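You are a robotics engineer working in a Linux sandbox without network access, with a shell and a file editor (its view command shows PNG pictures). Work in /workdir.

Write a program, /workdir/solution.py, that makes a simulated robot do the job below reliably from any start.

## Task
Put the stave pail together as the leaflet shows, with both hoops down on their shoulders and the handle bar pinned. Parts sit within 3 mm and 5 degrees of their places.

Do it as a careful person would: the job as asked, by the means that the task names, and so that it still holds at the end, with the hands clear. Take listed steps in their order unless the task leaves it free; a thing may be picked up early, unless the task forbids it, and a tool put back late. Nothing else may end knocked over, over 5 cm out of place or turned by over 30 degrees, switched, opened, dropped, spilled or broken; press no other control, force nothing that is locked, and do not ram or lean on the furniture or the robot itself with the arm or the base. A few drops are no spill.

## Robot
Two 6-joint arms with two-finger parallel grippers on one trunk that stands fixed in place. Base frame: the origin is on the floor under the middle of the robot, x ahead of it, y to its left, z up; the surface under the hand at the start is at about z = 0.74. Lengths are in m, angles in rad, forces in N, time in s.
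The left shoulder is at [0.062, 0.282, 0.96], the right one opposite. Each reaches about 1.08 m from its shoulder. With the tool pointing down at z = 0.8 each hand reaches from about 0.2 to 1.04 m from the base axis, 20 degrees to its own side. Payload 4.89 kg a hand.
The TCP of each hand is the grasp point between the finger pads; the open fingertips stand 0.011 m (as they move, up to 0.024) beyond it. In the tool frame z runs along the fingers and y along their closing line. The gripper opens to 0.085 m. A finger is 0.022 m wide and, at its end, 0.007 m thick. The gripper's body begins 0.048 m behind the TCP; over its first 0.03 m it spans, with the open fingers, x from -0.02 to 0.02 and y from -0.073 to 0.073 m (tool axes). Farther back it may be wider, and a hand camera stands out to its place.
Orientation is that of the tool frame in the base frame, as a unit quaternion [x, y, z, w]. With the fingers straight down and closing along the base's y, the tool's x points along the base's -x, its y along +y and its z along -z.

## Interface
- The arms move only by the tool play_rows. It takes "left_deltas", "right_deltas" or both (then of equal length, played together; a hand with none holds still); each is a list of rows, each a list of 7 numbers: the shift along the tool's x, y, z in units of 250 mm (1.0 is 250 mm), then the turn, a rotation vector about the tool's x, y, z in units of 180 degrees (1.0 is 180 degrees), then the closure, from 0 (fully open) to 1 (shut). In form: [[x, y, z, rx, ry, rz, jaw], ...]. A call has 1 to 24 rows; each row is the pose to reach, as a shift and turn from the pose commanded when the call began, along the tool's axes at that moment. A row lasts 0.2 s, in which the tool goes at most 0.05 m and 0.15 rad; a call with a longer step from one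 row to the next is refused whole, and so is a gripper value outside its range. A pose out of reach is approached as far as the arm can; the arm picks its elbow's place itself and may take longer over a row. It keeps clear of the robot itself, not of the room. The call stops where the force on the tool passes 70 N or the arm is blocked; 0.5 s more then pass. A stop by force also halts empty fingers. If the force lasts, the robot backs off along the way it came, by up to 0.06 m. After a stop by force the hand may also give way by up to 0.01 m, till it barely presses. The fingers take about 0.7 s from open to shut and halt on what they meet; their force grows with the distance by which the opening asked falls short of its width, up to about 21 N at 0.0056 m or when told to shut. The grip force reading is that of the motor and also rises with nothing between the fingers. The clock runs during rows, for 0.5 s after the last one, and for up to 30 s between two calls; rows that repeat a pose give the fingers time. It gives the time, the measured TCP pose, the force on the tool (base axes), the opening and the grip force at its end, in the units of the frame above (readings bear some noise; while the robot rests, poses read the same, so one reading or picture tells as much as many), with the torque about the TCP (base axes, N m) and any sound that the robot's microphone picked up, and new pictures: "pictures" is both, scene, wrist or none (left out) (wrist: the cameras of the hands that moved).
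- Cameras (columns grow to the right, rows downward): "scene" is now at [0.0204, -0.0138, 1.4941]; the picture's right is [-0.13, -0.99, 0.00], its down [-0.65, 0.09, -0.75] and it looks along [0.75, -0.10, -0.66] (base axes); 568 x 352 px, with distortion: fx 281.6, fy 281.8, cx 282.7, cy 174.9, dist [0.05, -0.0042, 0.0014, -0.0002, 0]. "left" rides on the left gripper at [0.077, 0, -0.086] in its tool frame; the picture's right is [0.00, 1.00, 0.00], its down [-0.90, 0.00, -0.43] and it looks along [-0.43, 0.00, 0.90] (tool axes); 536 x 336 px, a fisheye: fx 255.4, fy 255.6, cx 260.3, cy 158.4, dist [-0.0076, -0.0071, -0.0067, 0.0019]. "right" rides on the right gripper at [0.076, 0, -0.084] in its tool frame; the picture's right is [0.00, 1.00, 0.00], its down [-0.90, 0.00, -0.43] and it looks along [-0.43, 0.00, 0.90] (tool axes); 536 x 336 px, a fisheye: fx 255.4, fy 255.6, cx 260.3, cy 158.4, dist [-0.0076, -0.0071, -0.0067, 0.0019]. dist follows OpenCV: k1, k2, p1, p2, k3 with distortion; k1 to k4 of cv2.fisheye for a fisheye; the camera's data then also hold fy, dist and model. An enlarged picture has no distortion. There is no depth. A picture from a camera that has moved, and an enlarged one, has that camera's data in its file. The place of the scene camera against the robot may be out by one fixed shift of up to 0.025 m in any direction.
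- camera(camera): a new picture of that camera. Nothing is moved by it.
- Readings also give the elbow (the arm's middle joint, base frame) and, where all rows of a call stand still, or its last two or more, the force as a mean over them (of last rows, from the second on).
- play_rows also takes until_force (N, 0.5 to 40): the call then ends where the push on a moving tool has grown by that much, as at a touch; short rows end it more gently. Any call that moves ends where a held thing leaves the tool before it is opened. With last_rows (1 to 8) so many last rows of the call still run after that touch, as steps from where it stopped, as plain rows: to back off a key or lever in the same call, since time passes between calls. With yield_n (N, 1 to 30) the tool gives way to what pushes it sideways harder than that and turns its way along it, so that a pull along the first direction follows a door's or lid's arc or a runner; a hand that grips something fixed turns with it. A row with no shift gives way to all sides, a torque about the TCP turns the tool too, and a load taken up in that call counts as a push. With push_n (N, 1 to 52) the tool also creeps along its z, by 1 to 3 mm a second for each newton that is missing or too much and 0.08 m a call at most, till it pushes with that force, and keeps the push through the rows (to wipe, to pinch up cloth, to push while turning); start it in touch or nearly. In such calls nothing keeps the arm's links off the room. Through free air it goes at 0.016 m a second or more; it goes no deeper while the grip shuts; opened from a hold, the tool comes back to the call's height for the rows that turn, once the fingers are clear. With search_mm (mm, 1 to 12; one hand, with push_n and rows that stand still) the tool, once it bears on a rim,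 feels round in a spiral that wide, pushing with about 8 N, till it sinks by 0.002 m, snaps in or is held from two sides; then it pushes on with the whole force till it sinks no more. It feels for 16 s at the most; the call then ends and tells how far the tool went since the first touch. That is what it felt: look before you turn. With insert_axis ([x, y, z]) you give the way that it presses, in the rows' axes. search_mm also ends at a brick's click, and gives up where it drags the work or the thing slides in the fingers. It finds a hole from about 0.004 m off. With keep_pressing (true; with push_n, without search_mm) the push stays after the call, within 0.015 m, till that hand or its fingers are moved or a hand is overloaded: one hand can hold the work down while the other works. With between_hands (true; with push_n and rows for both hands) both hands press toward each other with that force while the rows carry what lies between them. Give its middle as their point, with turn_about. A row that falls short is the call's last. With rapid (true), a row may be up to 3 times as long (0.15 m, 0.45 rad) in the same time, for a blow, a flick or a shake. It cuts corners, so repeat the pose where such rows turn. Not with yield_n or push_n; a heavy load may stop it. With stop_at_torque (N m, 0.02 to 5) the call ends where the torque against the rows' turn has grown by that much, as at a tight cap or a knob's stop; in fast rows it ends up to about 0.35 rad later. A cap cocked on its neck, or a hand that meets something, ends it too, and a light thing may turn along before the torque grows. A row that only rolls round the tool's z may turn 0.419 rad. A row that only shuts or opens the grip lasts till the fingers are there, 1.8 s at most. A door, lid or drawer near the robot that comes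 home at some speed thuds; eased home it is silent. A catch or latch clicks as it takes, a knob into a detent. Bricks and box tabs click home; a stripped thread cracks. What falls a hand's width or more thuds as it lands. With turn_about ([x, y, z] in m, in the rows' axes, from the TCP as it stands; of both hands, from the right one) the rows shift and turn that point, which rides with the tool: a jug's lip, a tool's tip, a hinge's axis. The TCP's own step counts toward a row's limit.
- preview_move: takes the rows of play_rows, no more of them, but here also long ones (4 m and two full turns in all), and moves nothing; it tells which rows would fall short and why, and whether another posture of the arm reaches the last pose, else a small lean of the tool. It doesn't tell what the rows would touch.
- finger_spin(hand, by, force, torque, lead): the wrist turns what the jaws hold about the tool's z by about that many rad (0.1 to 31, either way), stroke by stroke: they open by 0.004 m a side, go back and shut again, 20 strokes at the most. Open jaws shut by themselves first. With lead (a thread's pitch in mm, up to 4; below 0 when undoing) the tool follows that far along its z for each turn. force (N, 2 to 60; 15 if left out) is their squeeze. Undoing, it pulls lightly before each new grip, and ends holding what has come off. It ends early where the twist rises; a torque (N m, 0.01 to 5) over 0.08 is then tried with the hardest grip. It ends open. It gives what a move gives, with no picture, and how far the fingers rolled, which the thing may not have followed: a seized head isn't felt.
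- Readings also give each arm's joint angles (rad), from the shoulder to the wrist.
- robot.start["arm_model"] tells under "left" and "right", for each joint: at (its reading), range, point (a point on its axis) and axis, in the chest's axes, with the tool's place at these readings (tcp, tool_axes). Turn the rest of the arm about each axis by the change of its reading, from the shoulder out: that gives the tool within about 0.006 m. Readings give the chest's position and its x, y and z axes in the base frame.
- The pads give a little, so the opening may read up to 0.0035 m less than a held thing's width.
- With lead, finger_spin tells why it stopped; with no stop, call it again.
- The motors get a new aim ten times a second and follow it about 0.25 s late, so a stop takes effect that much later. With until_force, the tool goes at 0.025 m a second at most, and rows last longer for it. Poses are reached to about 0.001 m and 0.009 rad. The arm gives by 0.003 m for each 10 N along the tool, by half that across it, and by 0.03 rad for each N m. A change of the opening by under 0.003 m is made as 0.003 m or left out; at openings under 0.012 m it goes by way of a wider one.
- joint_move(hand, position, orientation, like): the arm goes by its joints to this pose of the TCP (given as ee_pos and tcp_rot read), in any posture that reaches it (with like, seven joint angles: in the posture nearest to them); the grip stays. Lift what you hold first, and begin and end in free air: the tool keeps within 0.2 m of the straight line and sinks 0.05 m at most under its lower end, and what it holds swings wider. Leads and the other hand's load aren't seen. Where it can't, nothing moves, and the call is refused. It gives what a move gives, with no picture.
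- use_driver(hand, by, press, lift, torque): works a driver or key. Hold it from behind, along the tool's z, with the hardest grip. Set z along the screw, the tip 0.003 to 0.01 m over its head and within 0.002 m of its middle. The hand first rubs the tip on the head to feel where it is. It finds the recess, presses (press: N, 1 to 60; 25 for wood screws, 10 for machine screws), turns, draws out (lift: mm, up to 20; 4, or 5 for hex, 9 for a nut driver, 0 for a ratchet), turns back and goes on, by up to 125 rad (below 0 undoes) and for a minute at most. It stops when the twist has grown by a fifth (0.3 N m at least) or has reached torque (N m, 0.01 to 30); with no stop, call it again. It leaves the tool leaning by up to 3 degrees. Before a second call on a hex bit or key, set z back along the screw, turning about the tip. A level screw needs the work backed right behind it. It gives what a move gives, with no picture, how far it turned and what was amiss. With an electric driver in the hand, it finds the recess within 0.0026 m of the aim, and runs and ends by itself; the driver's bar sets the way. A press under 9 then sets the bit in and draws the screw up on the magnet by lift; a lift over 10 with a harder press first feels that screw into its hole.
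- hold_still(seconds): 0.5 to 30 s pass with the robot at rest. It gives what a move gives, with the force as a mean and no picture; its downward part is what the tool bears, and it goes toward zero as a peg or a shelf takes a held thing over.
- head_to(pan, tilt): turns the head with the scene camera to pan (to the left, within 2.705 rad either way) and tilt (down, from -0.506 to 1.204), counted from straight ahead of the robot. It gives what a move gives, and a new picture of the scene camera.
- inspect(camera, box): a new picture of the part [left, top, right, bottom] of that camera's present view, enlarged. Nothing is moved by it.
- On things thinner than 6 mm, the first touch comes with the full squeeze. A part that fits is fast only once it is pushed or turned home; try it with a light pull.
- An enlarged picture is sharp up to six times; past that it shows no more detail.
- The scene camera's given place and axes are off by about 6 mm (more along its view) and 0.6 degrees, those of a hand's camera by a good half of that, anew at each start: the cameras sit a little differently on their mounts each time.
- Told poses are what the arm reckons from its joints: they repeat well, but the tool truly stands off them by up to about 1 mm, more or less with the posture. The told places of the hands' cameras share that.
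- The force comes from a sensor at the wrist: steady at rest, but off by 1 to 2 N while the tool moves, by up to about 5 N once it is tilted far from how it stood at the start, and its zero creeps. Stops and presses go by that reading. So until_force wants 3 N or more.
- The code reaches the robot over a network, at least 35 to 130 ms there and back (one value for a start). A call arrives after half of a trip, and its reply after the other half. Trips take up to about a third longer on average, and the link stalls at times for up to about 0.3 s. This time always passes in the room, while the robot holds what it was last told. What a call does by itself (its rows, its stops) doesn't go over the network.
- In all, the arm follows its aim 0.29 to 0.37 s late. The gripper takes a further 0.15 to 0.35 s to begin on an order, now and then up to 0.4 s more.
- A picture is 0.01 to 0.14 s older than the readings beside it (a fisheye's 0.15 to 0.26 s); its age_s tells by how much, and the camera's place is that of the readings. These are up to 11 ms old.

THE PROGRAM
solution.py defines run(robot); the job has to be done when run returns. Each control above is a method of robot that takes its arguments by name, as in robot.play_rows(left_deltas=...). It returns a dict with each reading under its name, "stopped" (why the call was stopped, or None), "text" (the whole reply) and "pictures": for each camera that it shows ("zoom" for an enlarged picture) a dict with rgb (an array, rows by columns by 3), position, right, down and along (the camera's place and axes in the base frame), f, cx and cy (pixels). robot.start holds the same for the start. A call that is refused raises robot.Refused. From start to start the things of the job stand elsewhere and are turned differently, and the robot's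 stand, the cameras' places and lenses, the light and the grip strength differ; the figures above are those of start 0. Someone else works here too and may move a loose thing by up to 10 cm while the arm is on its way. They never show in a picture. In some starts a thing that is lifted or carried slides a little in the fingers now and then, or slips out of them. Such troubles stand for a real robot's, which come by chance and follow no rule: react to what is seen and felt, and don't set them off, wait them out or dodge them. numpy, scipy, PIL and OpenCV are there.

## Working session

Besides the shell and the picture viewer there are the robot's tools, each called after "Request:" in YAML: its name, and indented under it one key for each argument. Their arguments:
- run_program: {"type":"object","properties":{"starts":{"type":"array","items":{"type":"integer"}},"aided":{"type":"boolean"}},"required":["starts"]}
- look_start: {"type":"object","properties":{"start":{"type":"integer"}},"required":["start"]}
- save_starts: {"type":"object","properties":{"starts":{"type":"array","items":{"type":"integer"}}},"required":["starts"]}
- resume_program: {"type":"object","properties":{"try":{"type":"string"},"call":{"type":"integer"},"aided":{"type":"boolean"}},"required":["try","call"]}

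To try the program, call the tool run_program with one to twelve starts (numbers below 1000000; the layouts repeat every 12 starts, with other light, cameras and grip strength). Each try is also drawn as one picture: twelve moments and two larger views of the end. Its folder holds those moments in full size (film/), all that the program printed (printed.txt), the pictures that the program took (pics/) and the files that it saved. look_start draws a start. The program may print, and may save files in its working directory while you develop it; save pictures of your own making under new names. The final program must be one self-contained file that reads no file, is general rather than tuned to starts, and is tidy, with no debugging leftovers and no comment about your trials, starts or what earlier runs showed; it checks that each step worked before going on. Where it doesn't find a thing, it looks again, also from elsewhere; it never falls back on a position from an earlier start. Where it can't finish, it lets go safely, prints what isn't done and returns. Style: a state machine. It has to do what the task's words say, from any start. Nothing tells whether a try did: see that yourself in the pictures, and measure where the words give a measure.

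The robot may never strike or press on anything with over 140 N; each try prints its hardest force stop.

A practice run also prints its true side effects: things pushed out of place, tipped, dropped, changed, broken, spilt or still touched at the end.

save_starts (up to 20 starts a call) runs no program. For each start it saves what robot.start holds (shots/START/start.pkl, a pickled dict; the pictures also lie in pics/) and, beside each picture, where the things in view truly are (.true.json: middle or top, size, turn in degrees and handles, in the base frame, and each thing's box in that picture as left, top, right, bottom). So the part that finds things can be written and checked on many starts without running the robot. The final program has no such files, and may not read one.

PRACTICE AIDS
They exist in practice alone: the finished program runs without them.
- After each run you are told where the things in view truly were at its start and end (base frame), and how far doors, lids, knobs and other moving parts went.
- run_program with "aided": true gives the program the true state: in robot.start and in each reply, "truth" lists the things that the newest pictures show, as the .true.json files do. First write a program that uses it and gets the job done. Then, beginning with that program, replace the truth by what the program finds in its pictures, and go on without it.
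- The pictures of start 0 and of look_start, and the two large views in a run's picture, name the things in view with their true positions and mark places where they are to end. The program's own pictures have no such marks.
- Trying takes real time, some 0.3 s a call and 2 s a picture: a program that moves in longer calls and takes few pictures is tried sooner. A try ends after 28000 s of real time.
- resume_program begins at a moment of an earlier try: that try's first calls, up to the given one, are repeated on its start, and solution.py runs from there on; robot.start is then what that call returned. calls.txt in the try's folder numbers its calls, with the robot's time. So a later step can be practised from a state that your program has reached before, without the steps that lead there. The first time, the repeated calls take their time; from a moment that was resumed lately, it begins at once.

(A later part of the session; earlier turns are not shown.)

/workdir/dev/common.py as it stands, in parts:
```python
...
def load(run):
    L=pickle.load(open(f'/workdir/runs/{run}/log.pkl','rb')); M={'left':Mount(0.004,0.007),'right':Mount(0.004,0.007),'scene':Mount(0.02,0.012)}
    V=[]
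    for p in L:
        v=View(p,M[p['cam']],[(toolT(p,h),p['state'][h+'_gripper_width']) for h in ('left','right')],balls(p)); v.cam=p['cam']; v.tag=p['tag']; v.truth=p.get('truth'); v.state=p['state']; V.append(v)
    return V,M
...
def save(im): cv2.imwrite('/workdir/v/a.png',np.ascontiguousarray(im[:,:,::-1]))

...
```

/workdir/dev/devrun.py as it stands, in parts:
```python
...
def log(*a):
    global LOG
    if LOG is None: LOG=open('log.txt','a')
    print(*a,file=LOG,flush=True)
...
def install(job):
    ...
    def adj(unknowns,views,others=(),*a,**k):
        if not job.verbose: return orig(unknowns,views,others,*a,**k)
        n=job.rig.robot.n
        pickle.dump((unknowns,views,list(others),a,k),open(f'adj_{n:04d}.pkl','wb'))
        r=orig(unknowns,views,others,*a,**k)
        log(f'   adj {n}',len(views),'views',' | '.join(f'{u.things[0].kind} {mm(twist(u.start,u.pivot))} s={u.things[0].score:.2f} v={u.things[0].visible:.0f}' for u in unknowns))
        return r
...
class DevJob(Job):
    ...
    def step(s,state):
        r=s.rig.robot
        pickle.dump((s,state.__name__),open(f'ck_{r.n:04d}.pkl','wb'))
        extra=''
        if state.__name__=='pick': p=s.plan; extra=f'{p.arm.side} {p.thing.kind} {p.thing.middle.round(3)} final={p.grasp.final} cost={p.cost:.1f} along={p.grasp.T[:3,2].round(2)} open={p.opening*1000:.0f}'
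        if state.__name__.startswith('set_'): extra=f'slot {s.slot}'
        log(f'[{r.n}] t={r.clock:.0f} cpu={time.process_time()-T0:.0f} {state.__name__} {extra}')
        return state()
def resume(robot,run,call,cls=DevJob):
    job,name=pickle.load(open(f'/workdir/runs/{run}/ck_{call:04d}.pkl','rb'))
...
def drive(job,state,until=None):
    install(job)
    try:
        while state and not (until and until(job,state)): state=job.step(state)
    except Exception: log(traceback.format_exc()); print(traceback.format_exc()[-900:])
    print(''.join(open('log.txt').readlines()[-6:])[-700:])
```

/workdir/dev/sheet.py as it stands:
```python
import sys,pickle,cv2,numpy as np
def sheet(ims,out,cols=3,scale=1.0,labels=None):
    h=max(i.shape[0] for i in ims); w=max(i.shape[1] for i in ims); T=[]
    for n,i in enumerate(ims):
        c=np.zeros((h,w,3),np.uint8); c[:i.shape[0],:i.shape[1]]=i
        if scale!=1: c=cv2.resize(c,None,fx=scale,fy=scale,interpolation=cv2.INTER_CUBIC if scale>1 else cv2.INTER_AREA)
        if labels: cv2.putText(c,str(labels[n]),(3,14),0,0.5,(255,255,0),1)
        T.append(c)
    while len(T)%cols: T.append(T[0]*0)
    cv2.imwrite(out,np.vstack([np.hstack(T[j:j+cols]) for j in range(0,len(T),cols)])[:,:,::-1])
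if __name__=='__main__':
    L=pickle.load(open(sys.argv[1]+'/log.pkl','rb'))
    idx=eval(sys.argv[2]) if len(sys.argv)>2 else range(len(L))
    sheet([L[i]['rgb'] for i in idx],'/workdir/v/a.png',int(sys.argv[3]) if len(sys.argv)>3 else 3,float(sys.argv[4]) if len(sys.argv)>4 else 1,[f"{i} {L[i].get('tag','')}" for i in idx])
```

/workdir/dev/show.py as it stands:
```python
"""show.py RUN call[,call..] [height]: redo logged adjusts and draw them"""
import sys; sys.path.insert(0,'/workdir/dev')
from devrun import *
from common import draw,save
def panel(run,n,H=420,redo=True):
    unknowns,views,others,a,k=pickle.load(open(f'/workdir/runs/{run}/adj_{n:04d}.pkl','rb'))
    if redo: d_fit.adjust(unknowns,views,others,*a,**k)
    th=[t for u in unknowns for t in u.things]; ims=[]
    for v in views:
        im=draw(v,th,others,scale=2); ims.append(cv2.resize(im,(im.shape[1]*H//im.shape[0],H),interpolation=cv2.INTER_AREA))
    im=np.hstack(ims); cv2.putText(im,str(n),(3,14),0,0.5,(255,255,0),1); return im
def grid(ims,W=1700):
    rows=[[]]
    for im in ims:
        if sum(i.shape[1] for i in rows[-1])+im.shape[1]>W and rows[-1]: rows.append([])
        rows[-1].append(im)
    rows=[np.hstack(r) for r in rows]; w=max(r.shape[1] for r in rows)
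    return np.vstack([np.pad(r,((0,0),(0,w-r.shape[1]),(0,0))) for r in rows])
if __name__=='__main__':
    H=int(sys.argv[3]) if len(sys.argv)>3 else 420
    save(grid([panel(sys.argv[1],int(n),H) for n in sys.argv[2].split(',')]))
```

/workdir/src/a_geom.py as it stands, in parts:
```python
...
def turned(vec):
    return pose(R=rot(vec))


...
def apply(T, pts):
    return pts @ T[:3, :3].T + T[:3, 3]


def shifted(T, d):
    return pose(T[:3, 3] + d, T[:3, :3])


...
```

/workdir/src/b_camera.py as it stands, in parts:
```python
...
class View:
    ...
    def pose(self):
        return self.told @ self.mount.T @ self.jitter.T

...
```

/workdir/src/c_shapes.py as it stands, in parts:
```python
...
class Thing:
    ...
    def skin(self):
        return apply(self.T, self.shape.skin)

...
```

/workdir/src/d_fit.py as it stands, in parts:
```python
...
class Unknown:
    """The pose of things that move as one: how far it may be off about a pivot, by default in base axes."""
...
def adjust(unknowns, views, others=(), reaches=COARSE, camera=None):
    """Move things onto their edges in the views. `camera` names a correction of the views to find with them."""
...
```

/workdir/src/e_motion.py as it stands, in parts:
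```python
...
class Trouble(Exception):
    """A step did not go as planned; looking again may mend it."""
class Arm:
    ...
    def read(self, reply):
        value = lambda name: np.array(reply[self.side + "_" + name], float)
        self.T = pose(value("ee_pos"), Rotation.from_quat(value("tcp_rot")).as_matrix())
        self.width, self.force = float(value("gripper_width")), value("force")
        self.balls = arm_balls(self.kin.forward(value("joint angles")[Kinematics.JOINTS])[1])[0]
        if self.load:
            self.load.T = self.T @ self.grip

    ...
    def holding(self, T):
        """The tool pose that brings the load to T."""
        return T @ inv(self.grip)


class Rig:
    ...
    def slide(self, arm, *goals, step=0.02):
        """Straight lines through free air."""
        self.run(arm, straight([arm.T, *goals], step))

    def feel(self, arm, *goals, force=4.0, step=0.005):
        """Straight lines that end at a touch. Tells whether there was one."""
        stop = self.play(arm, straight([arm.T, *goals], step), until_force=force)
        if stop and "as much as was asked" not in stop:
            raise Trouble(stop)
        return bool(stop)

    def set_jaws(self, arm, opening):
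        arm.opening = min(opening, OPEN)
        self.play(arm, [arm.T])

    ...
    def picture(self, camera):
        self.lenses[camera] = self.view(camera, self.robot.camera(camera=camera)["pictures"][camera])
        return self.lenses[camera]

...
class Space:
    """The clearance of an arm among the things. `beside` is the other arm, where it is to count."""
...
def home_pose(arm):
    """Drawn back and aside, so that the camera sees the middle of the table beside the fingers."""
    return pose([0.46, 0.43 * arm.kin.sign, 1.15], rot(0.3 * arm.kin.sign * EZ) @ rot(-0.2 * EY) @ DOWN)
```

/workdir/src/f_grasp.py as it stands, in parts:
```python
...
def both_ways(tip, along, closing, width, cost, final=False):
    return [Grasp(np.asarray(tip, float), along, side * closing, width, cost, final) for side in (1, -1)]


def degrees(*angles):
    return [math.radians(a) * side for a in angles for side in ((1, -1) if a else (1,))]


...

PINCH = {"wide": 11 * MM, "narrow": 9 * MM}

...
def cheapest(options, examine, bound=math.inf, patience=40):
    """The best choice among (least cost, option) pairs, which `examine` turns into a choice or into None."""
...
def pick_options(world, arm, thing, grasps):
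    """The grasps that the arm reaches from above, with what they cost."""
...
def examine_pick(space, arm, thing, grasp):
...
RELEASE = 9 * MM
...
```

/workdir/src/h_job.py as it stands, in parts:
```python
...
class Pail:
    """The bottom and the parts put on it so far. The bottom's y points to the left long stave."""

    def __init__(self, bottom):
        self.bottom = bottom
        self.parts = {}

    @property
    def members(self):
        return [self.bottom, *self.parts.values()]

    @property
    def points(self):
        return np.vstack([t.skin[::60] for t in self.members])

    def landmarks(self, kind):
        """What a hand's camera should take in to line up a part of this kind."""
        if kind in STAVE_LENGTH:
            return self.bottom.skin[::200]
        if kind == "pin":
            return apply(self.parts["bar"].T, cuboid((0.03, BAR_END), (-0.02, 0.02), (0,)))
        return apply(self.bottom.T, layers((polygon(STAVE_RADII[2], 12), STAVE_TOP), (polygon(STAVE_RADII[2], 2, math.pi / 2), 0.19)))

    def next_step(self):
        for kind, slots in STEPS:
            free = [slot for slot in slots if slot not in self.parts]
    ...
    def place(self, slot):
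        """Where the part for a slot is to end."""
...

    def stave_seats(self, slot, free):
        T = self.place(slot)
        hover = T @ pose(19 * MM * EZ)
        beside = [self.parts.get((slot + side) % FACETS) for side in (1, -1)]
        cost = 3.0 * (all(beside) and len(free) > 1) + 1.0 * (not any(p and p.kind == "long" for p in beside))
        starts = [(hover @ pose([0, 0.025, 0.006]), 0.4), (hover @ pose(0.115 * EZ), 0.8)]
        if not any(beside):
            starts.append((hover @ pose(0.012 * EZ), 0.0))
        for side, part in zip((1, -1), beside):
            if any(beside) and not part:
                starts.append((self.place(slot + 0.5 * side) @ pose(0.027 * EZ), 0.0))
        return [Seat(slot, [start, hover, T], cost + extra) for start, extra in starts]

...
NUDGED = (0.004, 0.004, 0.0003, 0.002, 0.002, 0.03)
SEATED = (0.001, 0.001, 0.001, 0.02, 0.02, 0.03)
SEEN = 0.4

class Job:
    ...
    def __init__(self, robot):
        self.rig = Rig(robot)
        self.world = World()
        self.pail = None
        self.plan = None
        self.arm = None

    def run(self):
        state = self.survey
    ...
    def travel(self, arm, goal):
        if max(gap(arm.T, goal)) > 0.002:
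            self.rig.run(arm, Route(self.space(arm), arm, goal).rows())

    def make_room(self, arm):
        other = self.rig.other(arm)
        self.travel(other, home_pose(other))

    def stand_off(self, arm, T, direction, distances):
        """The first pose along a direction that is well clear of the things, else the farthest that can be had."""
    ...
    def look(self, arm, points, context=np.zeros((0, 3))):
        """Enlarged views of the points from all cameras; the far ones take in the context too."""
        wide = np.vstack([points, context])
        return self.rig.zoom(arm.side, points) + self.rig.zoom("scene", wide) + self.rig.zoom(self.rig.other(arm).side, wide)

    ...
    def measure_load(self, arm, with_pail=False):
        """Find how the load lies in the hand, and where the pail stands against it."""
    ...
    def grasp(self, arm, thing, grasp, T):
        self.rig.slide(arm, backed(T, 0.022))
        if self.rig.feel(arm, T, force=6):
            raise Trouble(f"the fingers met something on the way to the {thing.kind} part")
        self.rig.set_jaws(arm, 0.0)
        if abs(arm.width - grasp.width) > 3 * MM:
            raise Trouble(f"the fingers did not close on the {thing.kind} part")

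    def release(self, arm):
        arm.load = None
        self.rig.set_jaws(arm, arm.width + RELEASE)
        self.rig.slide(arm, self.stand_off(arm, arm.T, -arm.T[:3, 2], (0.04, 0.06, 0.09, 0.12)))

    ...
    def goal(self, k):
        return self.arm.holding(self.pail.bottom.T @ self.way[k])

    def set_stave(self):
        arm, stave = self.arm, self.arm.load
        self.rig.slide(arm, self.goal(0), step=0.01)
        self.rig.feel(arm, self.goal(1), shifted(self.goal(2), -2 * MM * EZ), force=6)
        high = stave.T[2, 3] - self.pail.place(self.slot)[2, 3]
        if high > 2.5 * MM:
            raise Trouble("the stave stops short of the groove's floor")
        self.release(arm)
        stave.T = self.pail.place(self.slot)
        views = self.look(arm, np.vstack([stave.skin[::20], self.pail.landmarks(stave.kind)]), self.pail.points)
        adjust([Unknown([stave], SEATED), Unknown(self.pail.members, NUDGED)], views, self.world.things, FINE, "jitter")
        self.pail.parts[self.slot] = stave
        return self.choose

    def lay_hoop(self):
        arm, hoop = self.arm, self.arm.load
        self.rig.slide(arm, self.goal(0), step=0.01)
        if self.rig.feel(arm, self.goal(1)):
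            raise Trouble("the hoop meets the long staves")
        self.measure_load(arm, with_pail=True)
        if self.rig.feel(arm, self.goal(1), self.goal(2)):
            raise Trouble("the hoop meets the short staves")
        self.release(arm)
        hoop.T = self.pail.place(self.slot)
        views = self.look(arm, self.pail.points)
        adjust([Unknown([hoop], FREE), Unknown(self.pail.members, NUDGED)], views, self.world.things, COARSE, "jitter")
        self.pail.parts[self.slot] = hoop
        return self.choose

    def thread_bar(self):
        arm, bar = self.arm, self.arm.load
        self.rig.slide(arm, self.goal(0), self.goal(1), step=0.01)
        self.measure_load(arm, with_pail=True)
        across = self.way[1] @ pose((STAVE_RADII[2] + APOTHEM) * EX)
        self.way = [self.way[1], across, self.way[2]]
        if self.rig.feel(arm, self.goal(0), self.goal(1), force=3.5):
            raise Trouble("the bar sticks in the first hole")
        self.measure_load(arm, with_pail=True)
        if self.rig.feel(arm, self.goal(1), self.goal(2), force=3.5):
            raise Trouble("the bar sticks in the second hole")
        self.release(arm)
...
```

View /workdir/v/a.png

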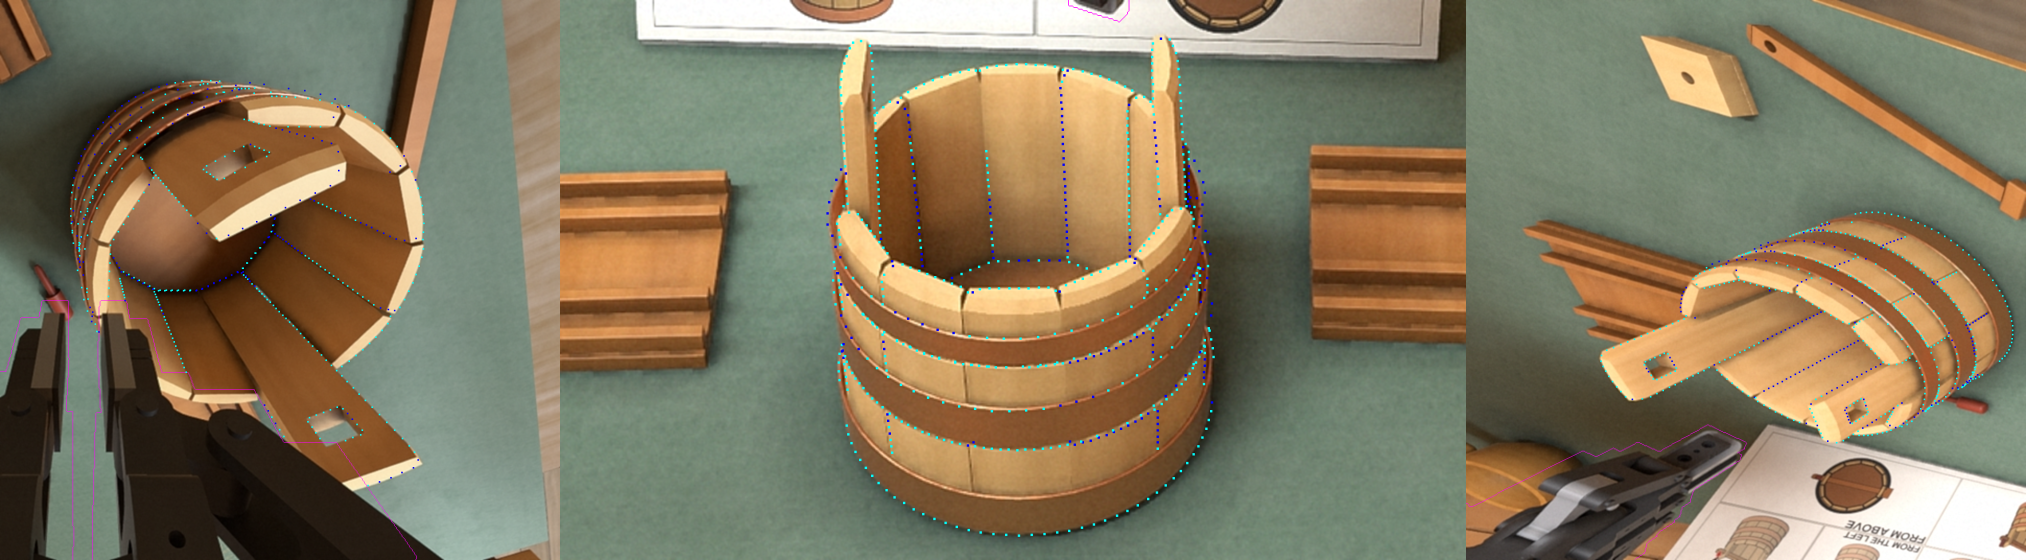

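```bash
cd /workdir; python - <<'EOF'
p='src/f_grasp.py'; s=open(p).read()
s=s.replace('''PINCH = {"wide"''','''def crown_grasps(kind):
    """Shallow grasps on the top of a stave that stands in the pail."""
    thick, grasps = STAVE_RADII[2] - APOTHEM, []
    for tilt in degrees(0, 15, 30):
        along = np.array([math.sin(tilt), 0, -math.cos(tilt)])
        tip = [0, thick / 2, STAVE_LENGTH[kind] - 10.5 * MM + 9 * MM * abs(math.sin(tilt))]
        grasps += both_ways(tip, along, EY, thick, 4 * tilt ** 2)
    return grasps


PINCH = {"wide"''')
open(p,'w').write(s)
p='src/h_job.py'; s=open(p).read()
s=s.replace('''    def stave_seats(self''','''    @property
    def staves(self):
        return {slot: part for slot, part in self.parts.items() if part.kind in STAVE_LENGTH}

    def stray(self, slot):
        """How far a stave is from its place: at its middle, or about half of that at its top."""
        stave = self.parts[slot]
        marks = np.array([stave.shape.middle, stave.shape.middle * [1, 1, 2]])
        return (np.linalg.norm(apply(stave.T, marks) - apply(self.place(slot), marks), axis=1) * [1, 0.55]).max()

    def stave_seats(self''')
s=s.replace('''SEATED = (0.001, 0.001, 0.001, 0.02, 0.02, 0.03)
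''','''LEANING = (0.001, 0.0005, 0.0003, 0.04, 0.012, 0.02)
RESTING = (0.001, 0.001, 0.001, 0.004, 0.004, 0.001)
ASTRAY = 1.6 * MM
''')
s=s.replace('''    def release(self, arm):
        arm.load = None
        self.rig.set_jaws(arm, arm.width + RELEASE)''','''    def release(self, arm, play=RELEASE):
        arm.load = None
        self.rig.set_jaws(arm, arm.width + play)''')
a=s.index('    def set_stave(')
s=s[:a]+'''    def set_stave(self):
        arm, stave = self.arm, self.arm.load
        self.rig.slide(arm, self.goal(0), step=0.01)
        self.rig.feel(arm, self.goal(1), shifted(self.goal(2), -2 * MM * EZ), force=6)
        high = stave.T[2, 3] - self.pail.place(self.slot)[2, 3]
        if high > 2.5 * MM:
            raise Trouble("the stave stops short of the groove's floor")
        return self.let_go()

    def let_go(self, play=RELEASE):
        part = self.arm.load
        self.release(self.arm, play)
        part.T = self.pail.place(self.slot) if self.slot not in ("bar", "pin") else part.T
        self.pail.parts[self.slot] = part
        return self.inspect

    def inspect(self):
        pail, things = self.pail, self.world.things
        views = self.look(self.arm, pail.points[::4] if "wide" in pail.parts else pail.landmarks("short"), pail.points)
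        adjust([Unknown(pail.members, NUDGED)], views, things, COARSE[1:], "jitter")
        for slot, stave in pail.staves.items():
            tries = []
            for lean in (0, 0.03, 0.06, -0.02):
                stave.T = pail.place(slot) @ turned(lean * EX)
                tries.append((fit(stave, views, things, FINE, LEANING, stave.T) - 2 * abs(lean), stave.T))
            stave.T = max(tries, key=lambda pair: pair[0])[1]
        unknowns = [Unknown([pail.bottom], NUDGED)] + [Unknown([t], LEANING, t.T) for t in pail.staves.values()]
        unknowns += [Unknown([t], RESTING if t.kind in HOOPS else FREE) for t in pail.members[len(unknowns):]]
        adjust(unknowns, views, things, FINE[1:], "jitter")
        self.slot = max(pail.staves, key=pail.stray)
        if pail.stray(self.slot) > ASTRAY and len(pail.parts) in (2, 7, 12, 14, 15) and self.mended < 5:
            self.mended += 1
            return self.straighten
        return self.choose

    def straighten(self):
        stave = self.pail.parts[self.slot]
        space = Space(self.world, [stave])
        options = [(cost, (arm, grasp)) for arm in self.rig.arms for cost, grasp in pick_options(self.world, arm, stave, crown_grasps(stave.kind))]
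        plan = cheapest(options, lambda option: examine_pick(space, option[0], stave, option[1]))
        if not plan:
            raise Trouble("a stave stands askew and can't be reached")
        arm = self.arm = plan.arm
        self.make_room(arm)
        arm.opening = plan.opening
        T = stave.T @ plan.grasp.T
        self.travel(arm, self.stand_off(arm, T, -T[:3, 2], (0.04, 0.08, 0.12)))
        views = self.look(arm, stave.skin[::20], self.pail.points)
        adjust([Unknown(self.pail.members, NUDGED)], views, self.world.things, FINE, "jitter")
        self.grasp(arm, stave, plan.grasp, stave.T @ plan.grasp.T)
        arm.load, arm.grip = stave, inv(plan.grasp.T)
        self.rig.feel(arm, arm.holding(self.pail.place(self.slot)), force=5)
        return self.let_go()

    def lay_hoop(self):
        arm = self.arm
        self.rig.slide(arm, self.goal(0), step=0.01)
        if self.rig.feel(arm, self.goal(1)):
            raise Trouble("the hoop meets the long staves")
        self.measure_load(arm, with_pail=True)
        if self.rig.feel(arm, self.goal(1), self.goal(2)):
            raise Trouble("the hoop meets the short staves")
        return self.let_go(37 * MM)

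    def thread_bar(self):
        arm, bar = self.arm, self.arm.load
        self.rig.slide(arm, self.goal(0), self.goal(1), step=0.01)
        self.measure_load(arm, with_pail=True)
        across = self.way[1] @ pose((STAVE_RADII[2] + APOTHEM) * EX)
        self.way = [self.way[1], across, self.way[2]]
        if self.rig.feel(arm, self.goal(0), self.goal(1), force=3.5):
            raise Trouble("the bar sticks in the first hole")
        self.measure_load(arm, with_pail=True)
        if self.rig.feel(arm, self.goal(1), self.goal(2), force=3.5):
            raise Trouble("the bar sticks in the second hole")
        return self.let_go()

    def set_pin(self):
        arm, pin = self.arm, self.arm.load
        self.rig.slide(arm, self.goal(0), self.goal(1), step=0.01)
        self.measure_load(arm, with_pail=True)
        self.rig.feel(arm, self.goal(1), shifted(self.goal(2), -1 * MM * EZ), force=4)
        if pin.T[2, 3] - self.pail.place("pin")[2, 3] > 2.5 * MM:
            raise Trouble("the pin stops short")
        return self.let_go()

    def finish(self):
        for arm in self.rig.arms:
            self.travel(arm, home_pose(arm))
        return None
'''
s=s.replace("        self.arm = None\n","        self.arm = None\n        self.mended = 0\n")
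open(p,'w').write(s)
p='dev/devrun.py'; s=open(p).read()
s=s.replace("""        return state()
def resume""","""        nxt=state()
        if state.__name__=='inspect': log('   stray',{k:round(s.pail.stray(k)*1000,1) for k in s.pail.staves},{k:round(v.score,2) for k,v in s.pail.parts.items() if k not in s.pail.staves})
        if r.truth and state.__name__ in('inspect','thread_bar'): log('   truth',[(t['name'][:4],t['centre'],t['tilt']) for t in r.truth if t['name'] in('long stave','pail bottom','handle bar')])
        return nxt
def resume""")
s=s.replace("for u in unknowns))","for u in unknowns[:3]))")
s=s.replace("if state.__name__.startswith('set_')","if state.__name__.startswith(('set_','straighten'))")
open(p,'w').write(s)
EOF
cat > solution.py <<'EOF'
import sys
sys.path.insert(0,'/workdir/dev')
from devrun import *
def run(robot):
    job,state=resume(robot,'015_start10',363); job.mended=0
    for k in HOOPS: job.pail.parts[k].T=job.pail.place(k)
    drive(job,job.inspect)
EOF
```

```text
(no output)
```

Request:
resume_program:
  try: "015_start10"
  call: 363
  aided: true

```text
start 10: the program ran to its end; ended at 586 s after 95 calls; force stops 0; side effects: pail bar is still touched; picture: runs/022_start10/film.png
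truly, at the start (base frame, m): pail bottom middle [0.689, 0.017, 0.754], turned -92.0 degrees; short stave middle [0.515, -0.171, 0.8], turned 173.0 degrees; short stave middle [0.846, -0.074, 0.8], turned 134.0 degrees; short stave middle [0.626, -0.144, 0.8], turned -139.0 degrees; long stave middle [0.891, -0.195, 0.755], turned -139.0 degrees; short stave middle [0.878, -0.003, 0.8], turned -44.0 degrees; short stave middle [0.831, -0.351, 0.8], turned -1.0 degrees; short stave middle [0.908, 0.351, 0.8], turned 24.0 degrees; short stave middle [0.858, 0.421, 0.8], turned 76.0 degrees; short stave middle [0.883, 0.294, 0.8], turned -20.0 degrees; long stave middle [0.874, 0.073, 0.829], turned 54.0 degrees; short stave middle [0.875, 0.186, 0.8], turned -102.0 degrees; short stave middle [0.813, 0.122, 0.8], turned 8.0 degrees; wide hoop middle [0.579, 0.304, 0.752], turned -4.0 degrees; narrow hoop middle [0.578, -0.296, 0.747], turned 176.0 degrees; handle bar middle [0.527, 0.04, 0.747], turned -112.0 degrees
truly, at the end (base frame, m): pail bottom middle [0.689, 0.017, 0.754], turned -92.0 degrees; short stave middle [0.729, 0.078, 0.814], turned 150.0 degrees; short stave middle [0.653, 0.079, 0.814], turned -152.0 degrees; short stave middle [0.754, 0.051, 0.814], turned 118.0 degrees; long stave middle [0.691, 0.079, 0.843], turned 180.0 degrees; short stave middle [0.617, 0.018, 0.814], turned -91.0 degrees; short stave middle [0.725, -0.046, 0.814], turned 28.0 degrees; short stave middle [0.751, -0.02, 0.814], turned 58.0 degrees; short stave middle [0.626, -0.018, 0.814], turned -61.0 degrees; short stave middle [0.651, -0.044, 0.814], turned -31.0 degrees; long stave middle [0.688, -0.05, 0.843], turned -2.0 degrees; short stave middle [0.627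, 0.053, 0.814], turned -121.0 degrees; short stave middle [0.762, 0.015, 0.814], turned 88.0 degrees; wide hoop middle [0.689, 0.017, 0.808], turned -3.0 degrees; narrow hoop middle [0.689, 0.017, 0.85], turned -122.0 degrees; handle bar middle [0.695, 0.155, 0.91], turned -92.0 degrees
Traceback (most recent call last):
  File "/workdir/dev/devrun.py", line 66, in drive
    while state and not (until and until(job,state)): state=job.step(state)
                                                            ~~~~~~~~^^^^^^^
  File "/workdir/dev/devrun.py", line 55, in step
    nxt=state()
  File "/workdir/src/h_job.py", line 328, in thread_bar
    raise Trouble("the bar sticks in the first hole")
e_motion.Trouble: the bar sticks in the first hole

  File "/workdir/dev/devrun.py", line 55, in step
    nxt=state()
  File "/workdir/src/h_job.py", line 328, in thread_bar
    raise Trouble("the bar sticks in the first hole")
e_motion.Trouble: the bar sticks in the first hole
```

```bash
cd /workdir; cut -c1-220 runs/022_start10/log.txt | grep -v "^ *File\|^    " | tail -54
```

```text
[363] t=0 cpu=0 inspect 
   adj 366 3 views bottom [ 0.2 -0.  -0.1  1.1  0.2 -1.5] s=0.59 v=201
   adj 366 3 views bottom [ 0.1  0.1 -0.2 -0.4 -0.  -0.4] s=0.65 v=195 | long [ 0.1 -0.1 -0.  -1.5 -0.  -0.8] s=0.66 v=214 | long [ 0.6  0.1  0.   2.1 -4.5 -3.1] s=0.72 v=182
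   stray {6: np.float64(4.9), 0: np.float64(5.2), 11: np.float64(0.5), 7: np.float64(0.8), 9: np.float64(1.0), 8: np.float64(0.5), 10: np.float64(1.2), 5: np.float64(1.8), 1: np.float64(0.9), 4: np.float64(0.9), 2: np.fl
   truth [('pail', [0.689, 0.017, 0.754], 0), ('long', [0.691, 0.084, 0.843], 3), ('long', [0.688, -0.051, 0.843], 3), ('hand', [0.527, 0.04, 0.747], 0)]
[366] t=0 cpu=1 straighten slot 0
   adj 371 3 views bottom [ 0.3  0.7  0.  -1.1  1.1 -1. ] s=0.71 v=150
[377] t=498 cpu=2 inspect 
   adj 380 3 views bottom [ 0.   0.   0.1 -1.9  1.8  0.1] s=0.66 v=218
   adj 380 3 views bottom [-0.3 -0.3 -0.1  0.1  0.3 -3.3] s=0.71 v=198 | long [-0.2 -0.   0.  -0.1  1.7  2.6] s=0.34 v=219 | long [-0.  -0.2 -0.1 -1.   0.8 -0.6] s=0.76 v=178
   stray {6: np.float64(3.9), 0: np.float64(1.6), 11: np.float64(0.6), 7: np.float64(1.5), 9: np.float64(0.6), 8: np.float64(1.0), 10: np.float64(0.5), 5: np.float64(2.1), 1: np.float64(1.2), 4: np.float64(0.5), 2: np.fl
   truth [('pail', [0.689, 0.017, 0.754], 0), ('long', [0.691, 0.088, 0.843], 1), ('long', [0.688, -0.048, 0.843], 5), ('hand', [0.527, 0.04, 0.747], 0)]
[380] t=498 cpu=2 straighten slot 6
   adj 385 3 views bottom [ 0.2 -0.9 -0.  -0.1 -0.6  1.1] s=0.78 v=147
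[391] t=516 cpu=3 inspect 
   adj 394 3 views bottom [-0.1  0.4  0.1  2.2  0.3 -7.3] s=0.70 v=214
   adj 394 3 views bottom [-0.2  0.1 -0.2 -0.3  0.2 -2. ] s=0.74 v=196 | long [-0.4 -0.2 -0.1 -0.6  3.7 -5.1] s=0.74 v=187 | long [-0.2  0.1  0.   1.  -0.7  0.3] s=0.70 v=209
   stray {6: np.float64(2.7), 0: np.float64(7.3), 11: np.float64(0.4), 7: np.float64(0.8), 9: np.float64(0.7), 8: np.float64(0.8), 10: np.float64(0.5), 5: np.float64(0.8), 1: np.float64(2.0), 4: np.float64(0.4), 2: np.fl
   truth [('pail', [0.689, 0.017, 0.754], 0), ('long', [0.691, 0.083, 0.843], 4), ('long', [0.688, -0.053, 0.843], 1), ('hand', [0.527, 0.04, 0.747], 0)]
[394] t=516 cpu=4 straighten slot 0
   adj 399 3 views bottom [ 0.3  0.9 -0.  -0.   0.3 -0.8] s=0.75 v=150
[405] t=533 cpu=4 inspect 
   adj 408 3 views bottom [-0.5 -0.3  0.2 -1.3  0.1 -1.7] s=0.62 v=215
   adj 408 3 views bottom [-0.1 -0.2 -0.1  0.1  0.3  3.8] s=0.68 v=200 | long [-0.   0.   0.1 -0.3  1.1 -4. ] s=0.76 v=209 | long [-0.1 -0.2 -0.1 -1.3  0.3  3.6] s=0.74 v=177
   stray {6: np.float64(8.0), 0: np.float64(1.6), 11: np.float64(0.7), 7: np.float64(0.6), 9: np.float64(0.3), 8: np.float64(0.5), 10: np.float64(0.5), 5: np.float64(1.8), 1: np.float64(1.0), 4: np.float64(1.0), 2: np.fl
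   truth [('pail', [0.689, 0.017, 0.754], 0), ('long', [0.691, 0.088, 0.843], 1), ('long', [0.688, -0.048, 0.843], 5), ('hand', [0.527, 0.04, 0.747], 0)]
[408] t=533 cpu=5 straighten slot 6
   adj 413 3 views bottom [ 0.3  0.4  0.  -0.1 -0.1  2.1] s=0.79 v=146
[419] t=548 cpu=6 inspect 
   adj 422 3 views bottom [-0.3  0.2  0.1  0.8  0.1 -4.8] s=0.64 v=221
   adj 422 3 views bottom [ 0.2  0.  -0.1  0.1  0.2  0.6] s=0.67 v=208 | long [ 0.1 -0.1 -0.   3.6 -3.9  2.6] s=0.72 v=189 | long [-0.   0.  -0.  -0.3 -0.  -2.5] s=0.75 v=214
   stray {6: np.float64(3.3), 0: np.float64(6.2), 11: np.float64(0.6), 7: np.float64(0.3), 9: np.float64(0.6), 8: np.float64(0.7), 10: np.float64(0.5), 5: np.float64(0.7), 1: np.float64(1.4), 4: np.float64(0.4), 2: np.fl
   truth [('pail', [0.689, 0.017, 0.754], 0), ('long', [0.691, 0.084, 0.843], 3), ('long', [0.687, -0.052, 0.843], 2), ('hand', [0.527, 0.04, 0.747], 0)]
[422] t=548 cpu=7 straighten slot 0
   adj 427 3 views bottom [-0.3 -0.7 -0.  -0.5  0.  -1.8] s=0.74 v=146
[433] t=561 cpu=7 inspect 
   adj 436 3 views bottom [ 0.4 -0.1  0.1  1.2  0.2  3.4] s=0.67 v=220
   adj 436 3 views bottom [-0.1  0.1 -0.1  0.1  0.2 -1.1] s=0.70 v=202 | long [ 0.2 -0.   0.  -0.2 -0.6 -1.6] s=0.79 v=210 | long [-0.1 -0.1 -0.1 -0.2  0.3  2.2] s=0.76 v=181
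   stray {6: np.float64(7.3), 0: np.float64(2.3), 11: np.float64(1.0), 7: np.float64(0.4), 9: np.float64(0.6), 8: np.float64(0.7), 10: np.float64(0.5), 5: np.float64(1.5), 1: np.float64(1.2), 4: np.float64(0.6), 2: np.fl
   truth [('pail', [0.689, 0.017, 0.754], 0), ('long', [0.692, 0.087, 0.843], 1), ('long', [0.688, -0.049, 0.843], 4), ('hand', [0.527, 0.04, 0.747], 0)]
[436] t=561 cpu=8 choose 
[436] t=561 cpu=8 pick left bar [0.528 0.04  0.747] final=True cost=0.1 along=[ 0.  0. -1.] open=50
   adj 441 3 views bar [-0.5 -1.2 -0.1 -2.9  0.2 -0.7] s=0.85 v=352
   adj 449 3 views bar [-0.2 -0.3 -1.4  0.7  0.9  2.2] s=0.88 v=258
[449] t=576 cpu=9 carry 
   adj 453 3 views bar [-0.6  0.   0.6  3.7  0.3 -0.5] s=0.78 v=205 | bottom [ 0.3  0.8 -0.  -0.2  0.8  0.6] s=0.81 v=119
[453] t=581 cpu=10 thread_bar 
   adj 457 3 views bar [ 0.   0.   0.3  4.  -1.8 -1.5] s=0.78 v=201 | bottom [-0.2 -0.2 -0.  -0.   0.4 -0.2] s=0.82 v=119
   stop 458 stopped in row 11 (left hand): the force on the tool changed by as much as was asked; the commanded pose now lies on the row's line, as far along as t
Traceback (most recent call last):
e_motion.Trouble: the bar sticks in the first hole
```

```bash
cd /workdir; cat > dev/raw.py <<'EOF'
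"""raw.py RUN call:view,call:view [H]: logged pictures without overlay"""
import sys; sys.path.insert(0,'/workdir/dev')
from devrun import *
from show import grid
from common import save
H=int(sys.argv[3]) if len(sys.argv)>3 else 520; ims=[]
for it in sys.argv[2].split(','):
    n,k=map(int,it.split(':')); im=pickle.load(open(f'/workdir/runs/{sys.argv[1]}/adj_{n:04d}.pkl','rb'))[1][k].rgb
    im=cv2.resize(im,(im.shape[1]*H//im.shape[0],H),interpolation=cv2.INTER_CUBIC); cv2.putText(im,it,(3,14),0,0.5,(255,255,0),1); ims.append(im)
save(grid(ims,1900))
EOF
python dev/raw.py 022_start10 436:1,436:0,453:0,453:1,453:2,422:0 520
```

```text
(no output)
```

View /workdir/v/a.png

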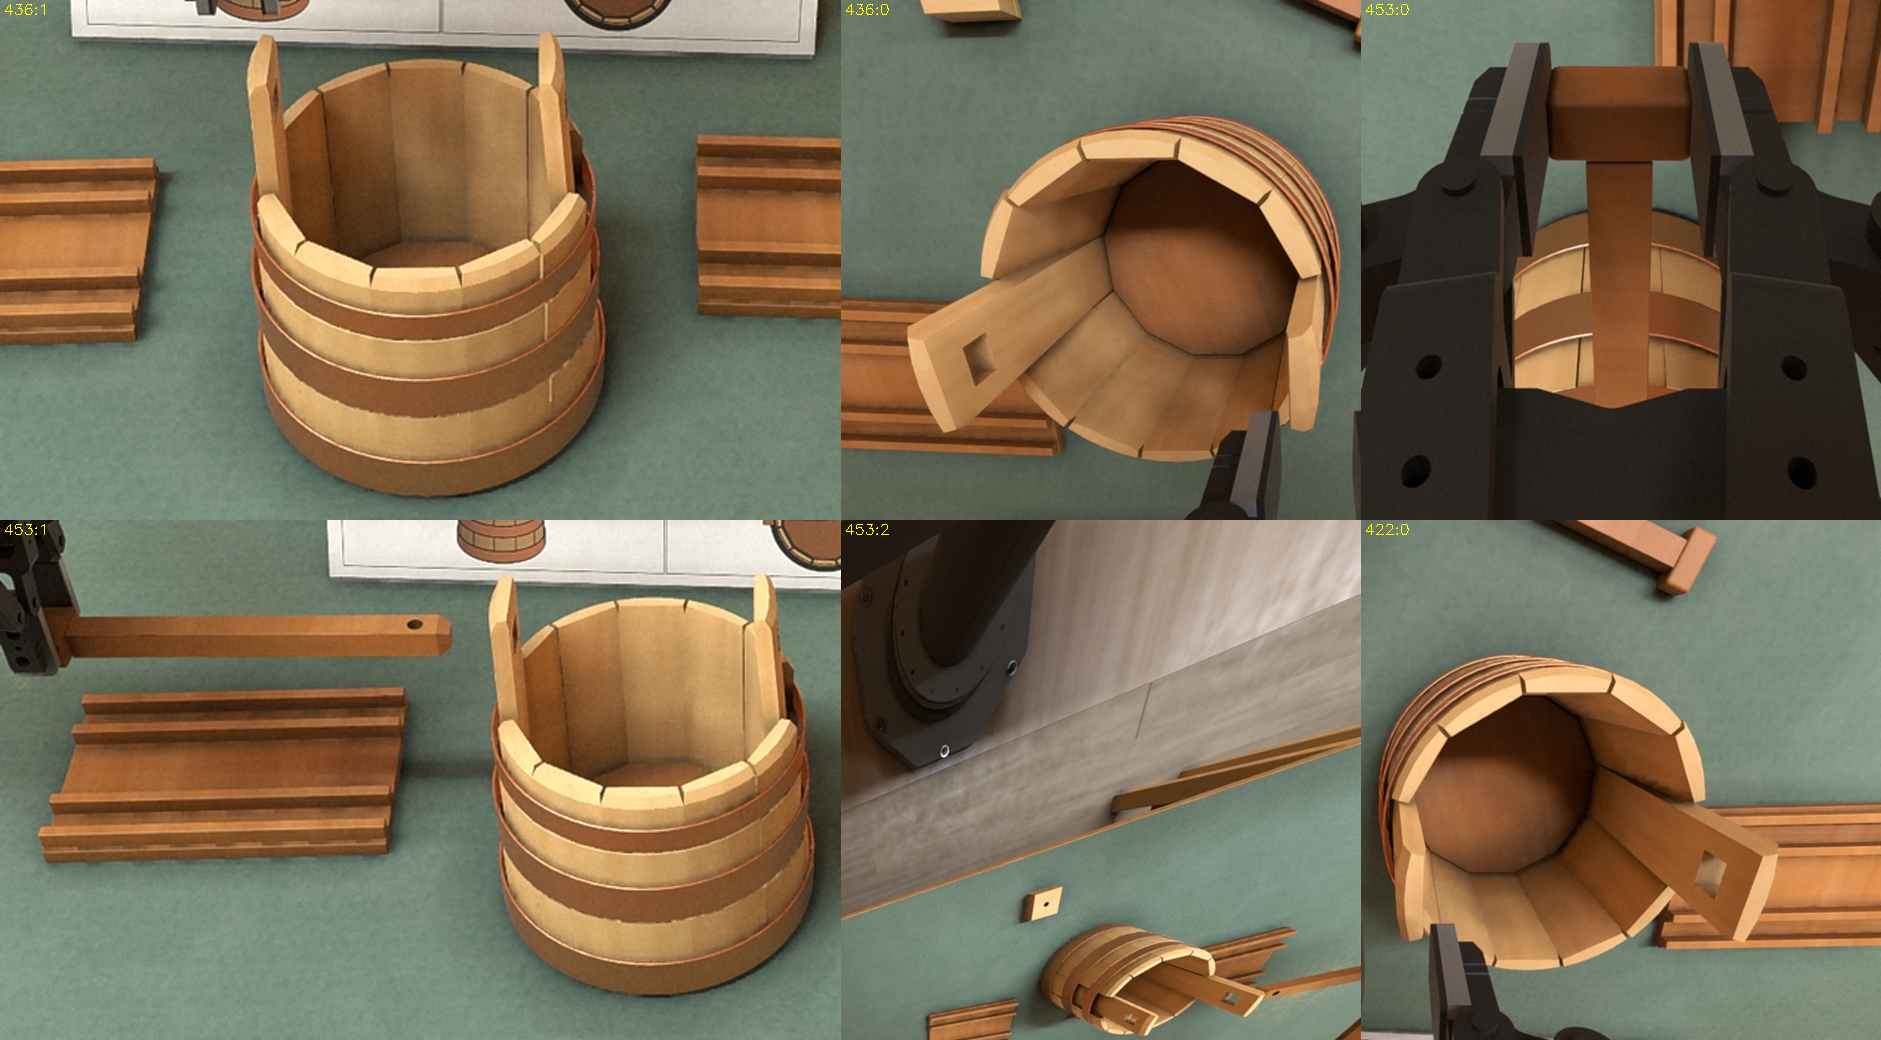

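```bash
cd /workdir; cat > solution.py <<'EOF'
import sys
sys.path.insert(0,'/workdir/dev')
from devrun import *
def run(robot):
    job,state=resume(robot,'022_start10',380); s=job; rig=s.rig; R=rig.robot
    def snap(tag):
        rig.picture('scene')
        print(tag,s.arm.force,[(t['name'][:2],round((t['centre'][1]-0.017)*1000)) for t in R.truth if t['name'] in('long stave','wide hoop','narrow hoop','pail bottom')])
    snap('start'); robot.hold_still(seconds=10); snap('10s')
    stave=s.pail.parts[6]; stave.T=s.pail.place(6)@turned(0.085*EX)
    space = Space(s.world, [stave])
    options = [(cost, (arm, grasp)) for arm in rig.arms for cost, grasp in pick_options(s.world, arm, stave, crown_grasps(stave.kind))]
    plan = cheapest(options, lambda option: examine_pick(space, option[0], stave, option[1]))
    arm = s.arm = plan.arm; s.make_room(arm); arm.opening = plan.opening; T = stave.T @ plan.grasp.T
    s.travel(arm, s.stand_off(arm, T, -T[:3, 2], (0.04, 0.08, 0.12))); snap('near')
    s.grasp(arm, stave, plan.grasp, T); snap('grasped')
    arm.load, arm.grip = stave, inv(plan.grasp.T)
    for lean in (0.06,0.04,0.02,0,-0.01):
        rig.slide(arm, arm.holding(s.pail.place(6)@turned(lean*EX))); snap(lean)
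    robot.hold_still(seconds=10); snap('10s')
    arm.load=None; rig.set_jaws(arm,0.02); snap('open'); robot.hold_still(seconds=10); snap('10s')
EOF
```

```text
(no output)
```

Request:
resume_program:
  try: "022_start10"
  call: 380
  aided: true

```text
start 10: the program ran to its end; ended at 546 s after 26 calls; force stops 0; side effects: none; picture: runs/023_start10/film.png
truly, at the start (base frame, m): pail bottom middle [0.689, 0.017, 0.754], turned -92.0 degrees; short stave middle [0.515, -0.171, 0.8], turned 173.0 degrees; short stave middle [0.846, -0.074, 0.8], turned 134.0 degrees; short stave middle [0.626, -0.144, 0.8], turned -139.0 degrees; long stave middle [0.891, -0.195, 0.755], turned -139.0 degrees; short stave middle [0.878, -0.003, 0.8], turned -44.0 degrees; short stave middle [0.831, -0.351, 0.8], turned -1.0 degrees; short stave middle [0.908, 0.351, 0.8], turned 24.0 degrees; short stave middle [0.858, 0.421, 0.8], turned 76.0 degrees; short stave middle [0.883, 0.294, 0.8], turned -20.0 degrees; long stave middle [0.874, 0.073, 0.829], turned 54.0 degrees; short stave middle [0.875, 0.186, 0.8], turned -102.0 degrees; short stave middle [0.813, 0.122, 0.8], turned 8.0 degrees; wide hoop middle [0.579, 0.304, 0.752], turned -4.0 degrees; narrow hoop middle [0.578, -0.296, 0.747], turned 176.0 degrees; handle bar middle [0.527, 0.04, 0.747], turned -112.0 degrees
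truly, at the end (base frame, m): pail bottom middle [0.689, 0.017, 0.754], turned -92.0 degrees; short stave middle [0.728, 0.078, 0.814], turned 149.0 degrees; short stave middle [0.654, 0.079, 0.814], turned -152.0 degrees; short stave middle [0.753, 0.051, 0.814], turned 119.0 degrees; long stave middle [0.691, 0.082, 0.843], turned 178.0 degrees; short stave middle [0.617, 0.018, 0.814], turned -92.0 degrees; short stave middle [0.725, -0.046, 0.814], turned 28.0 degrees; short stave middle [0.752, -0.021, 0.814], turned 59.0 degrees; short stave middle [0.626, -0.018, 0.814], turned -62.0 degrees; short stave middle [0.652, -0.044, 0.814], turned -32.0 degrees; long stave middle [0.688, -0.053, 0.843], turned -2.0 degrees; short stave middle [0.627, 0.053, 0.814], turned -121.0 degrees; short stave middle [0.762, 0.015, 0.814], turned 89.0 degrees; wide hoop middle [0.69, 0.016, 0.808], turned -3.0 degrees; narrow hoop middle [0.69, 0.017, 0.85], turned -122.0 degrees; handle bar middle [0.527, 0.04, 0.747], turned -112.0 degrees
start [-0.5 -0.8 -0.1] [('pa', 0), ('lo', 71), ('lo', -65), ('wi', 1), ('na', 1)]
10s [-0.5 -0.8 -0.1] [('pa', 0), ('lo', 71), ('lo', -65), ('wi', 1), ('na', 1)]
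near [-1.  -1.1  0.1] [('pa', 0), ('lo', 71), ('lo', -65), ('wi', 1), ('na', 1)]
grasped [-1.  -0.5 -0.4] [('pa', 0), ('lo', 70), ('lo', -64), ('wi', 1), ('na', 1)]
0.06 [-1.1 -0.1  1. ] [('pa', 0), ('lo', 69), ('lo', -66), ('wi', 0), ('na', 0)]
0.04 [-0.7  0.2  2.7] [('pa', 0), ('lo', 67), ('lo', -68), ('wi', 0), ('na', 0)]
0.02 [-0.9  0.4  2. ] [('pa', 0), ('lo', 66), ('lo', -69), ('wi', -1), ('na', 0)]
0 [-1.1  0.6  4.6] [('pa', 0), ('lo', 64), ('lo', -71), ('wi', -2), ('na', -2)]
-0.01 [-1.4  1.4  6.5] [('pa', 0), ('lo', 64), ('lo', -72), ('wi', -2), ('na', -2)]
10s [-1.4  1.4  6.5] [('pa', 0), ('lo', 63), ('lo', -72), ('wi', -2), ('na', -2)]
open [-1.6 -0.5 -0.4] [('pa', 0), ('lo', 65), ('lo', -70), ('wi', -1), ('na', 0)]
10s [-1.6 -0.5 -0.4] [('pa', 0), ('lo', 65), ('lo', -70), ('wi', -1), ('na', 0)]
```

```bash
cd /workdir; cat > solution.py <<'EOF'
import sys
sys.path.insert(0,'/workdir/dev')
from devrun import *
def run(robot):
    job,state=resume(robot,'015_start10',324); job.mended=9
    drive(job,state)
EOF
sed -i 's/{k:round(s.pail.stray(k)\*1000,1) for k in s.pail.staves},{k:round(v.score,2)/{k:round(float(s.pail.stray(k))*1000,1) for k in s.pail.staves},{k:round(float(v.score),2)/' dev/devrun.py
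sed -i "s/except Exception: log(traceback.format_exc()); print(traceback.format_exc()\[-900:\])/except Exception: log(traceback.format_exc()); print(traceback.format_exc()[-400:]); return/" dev/devrun.py
cat > dev/lg <<'EOF'
#!/bin/bash
# lg RUN [lines]
cut -c1-${3:-200} /workdir/runs/$1*/log.txt | grep -v "^ *File\|^    " | sed 's/the force on the tool changed by as much.*/touch/' | tail -${2:-30}
EOF
chmod +x dev/lg
```

```text
(no output)
```

Request:
resume_program:
  try: "015_start10"
  call: 324
  aided: true

```text
start 10: the program ran to its end; ended at 508 s after 61 calls; force stops 0; side effects: pail bar is still touched; picture: runs/024_start10/film.png
truly, at the start (base frame, m): pail bottom middle [0.689, 0.017, 0.754], turned -92.0 degrees; short stave middle [0.515, -0.171, 0.8], turned 173.0 degrees; short stave middle [0.846, -0.074, 0.8], turned 134.0 degrees; short stave middle [0.626, -0.144, 0.8], turned -139.0 degrees; long stave middle [0.891, -0.195, 0.755], turned -139.0 degrees; short stave middle [0.878, -0.003, 0.8], turned -44.0 degrees; short stave middle [0.831, -0.351, 0.8], turned -1.0 degrees; short stave middle [0.908, 0.351, 0.8], turned 24.0 degrees; short stave middle [0.858, 0.421, 0.8], turned 76.0 degrees; short stave middle [0.883, 0.294, 0.8], turned -20.0 degrees; long stave middle [0.874, 0.073, 0.829], turned 54.0 degrees; short stave middle [0.875, 0.186, 0.8], turned -102.0 degrees; short stave middle [0.813, 0.122, 0.8], turned 8.0 degrees; wide hoop middle [0.579, 0.304, 0.752], turned -4.0 degrees; narrow hoop middle [0.578, -0.296, 0.747], turned 176.0 degrees; handle bar middle [0.527, 0.04, 0.747], turned -112.0 degrees
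truly, at the end (base frame, m): pail bottom middle [0.689, 0.017, 0.754], turned -92.0 degrees; short stave middle [0.729, 0.076, 0.814], turned 150.0 degrees; short stave middle [0.653, 0.078, 0.814], turned -152.0 degrees; short stave middle [0.754, 0.049, 0.814], turned 118.0 degrees; long stave middle [0.691, 0.073, 0.843], turned 178.0 degrees; short stave middle [0.617, 0.017, 0.814], turned -91.0 degrees; short stave middle [0.724, -0.046, 0.814], turned 28.0 degrees; short stave middle [0.751, -0.021, 0.814], turned 58.0 degrees; short stave middle [0.627, -0.019, 0.814], turned -61.0 degrees; short stave middle [0.653, -0.045, 0.814], turned -32.0 degrees; long stave middle [0.688, -0.055, 0.843], turned -2.0 degrees; short stave middle [0.627, 0.052, 0.814], turned -121.0 degrees; short stave middle [0.762, 0.014, 0.814], turned 88.0 degrees; wide hoop middle [0.69, 0.016, 0.808], turned -3.0 degrees; narrow hoop middle [0.69, 0.016, 0.85], turned -104.0 degrees; handle bar middle [0.695, 0.148, 0.909], turned -92.0 degrees
", line 66, in drive
    while state and not (until and until(job,state)): state=job.step(state)
                                                            ~~~~~~~~^^^^^^^
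  File "/workdir/dev/devrun.py", line 55, in step
    nxt=state()
  File "/workdir/src/h_job.py", line 328, in thread_bar
    raise Trouble("the bar sticks in the first hole")
e_motion.Trouble: the bar sticks in the first hole
```

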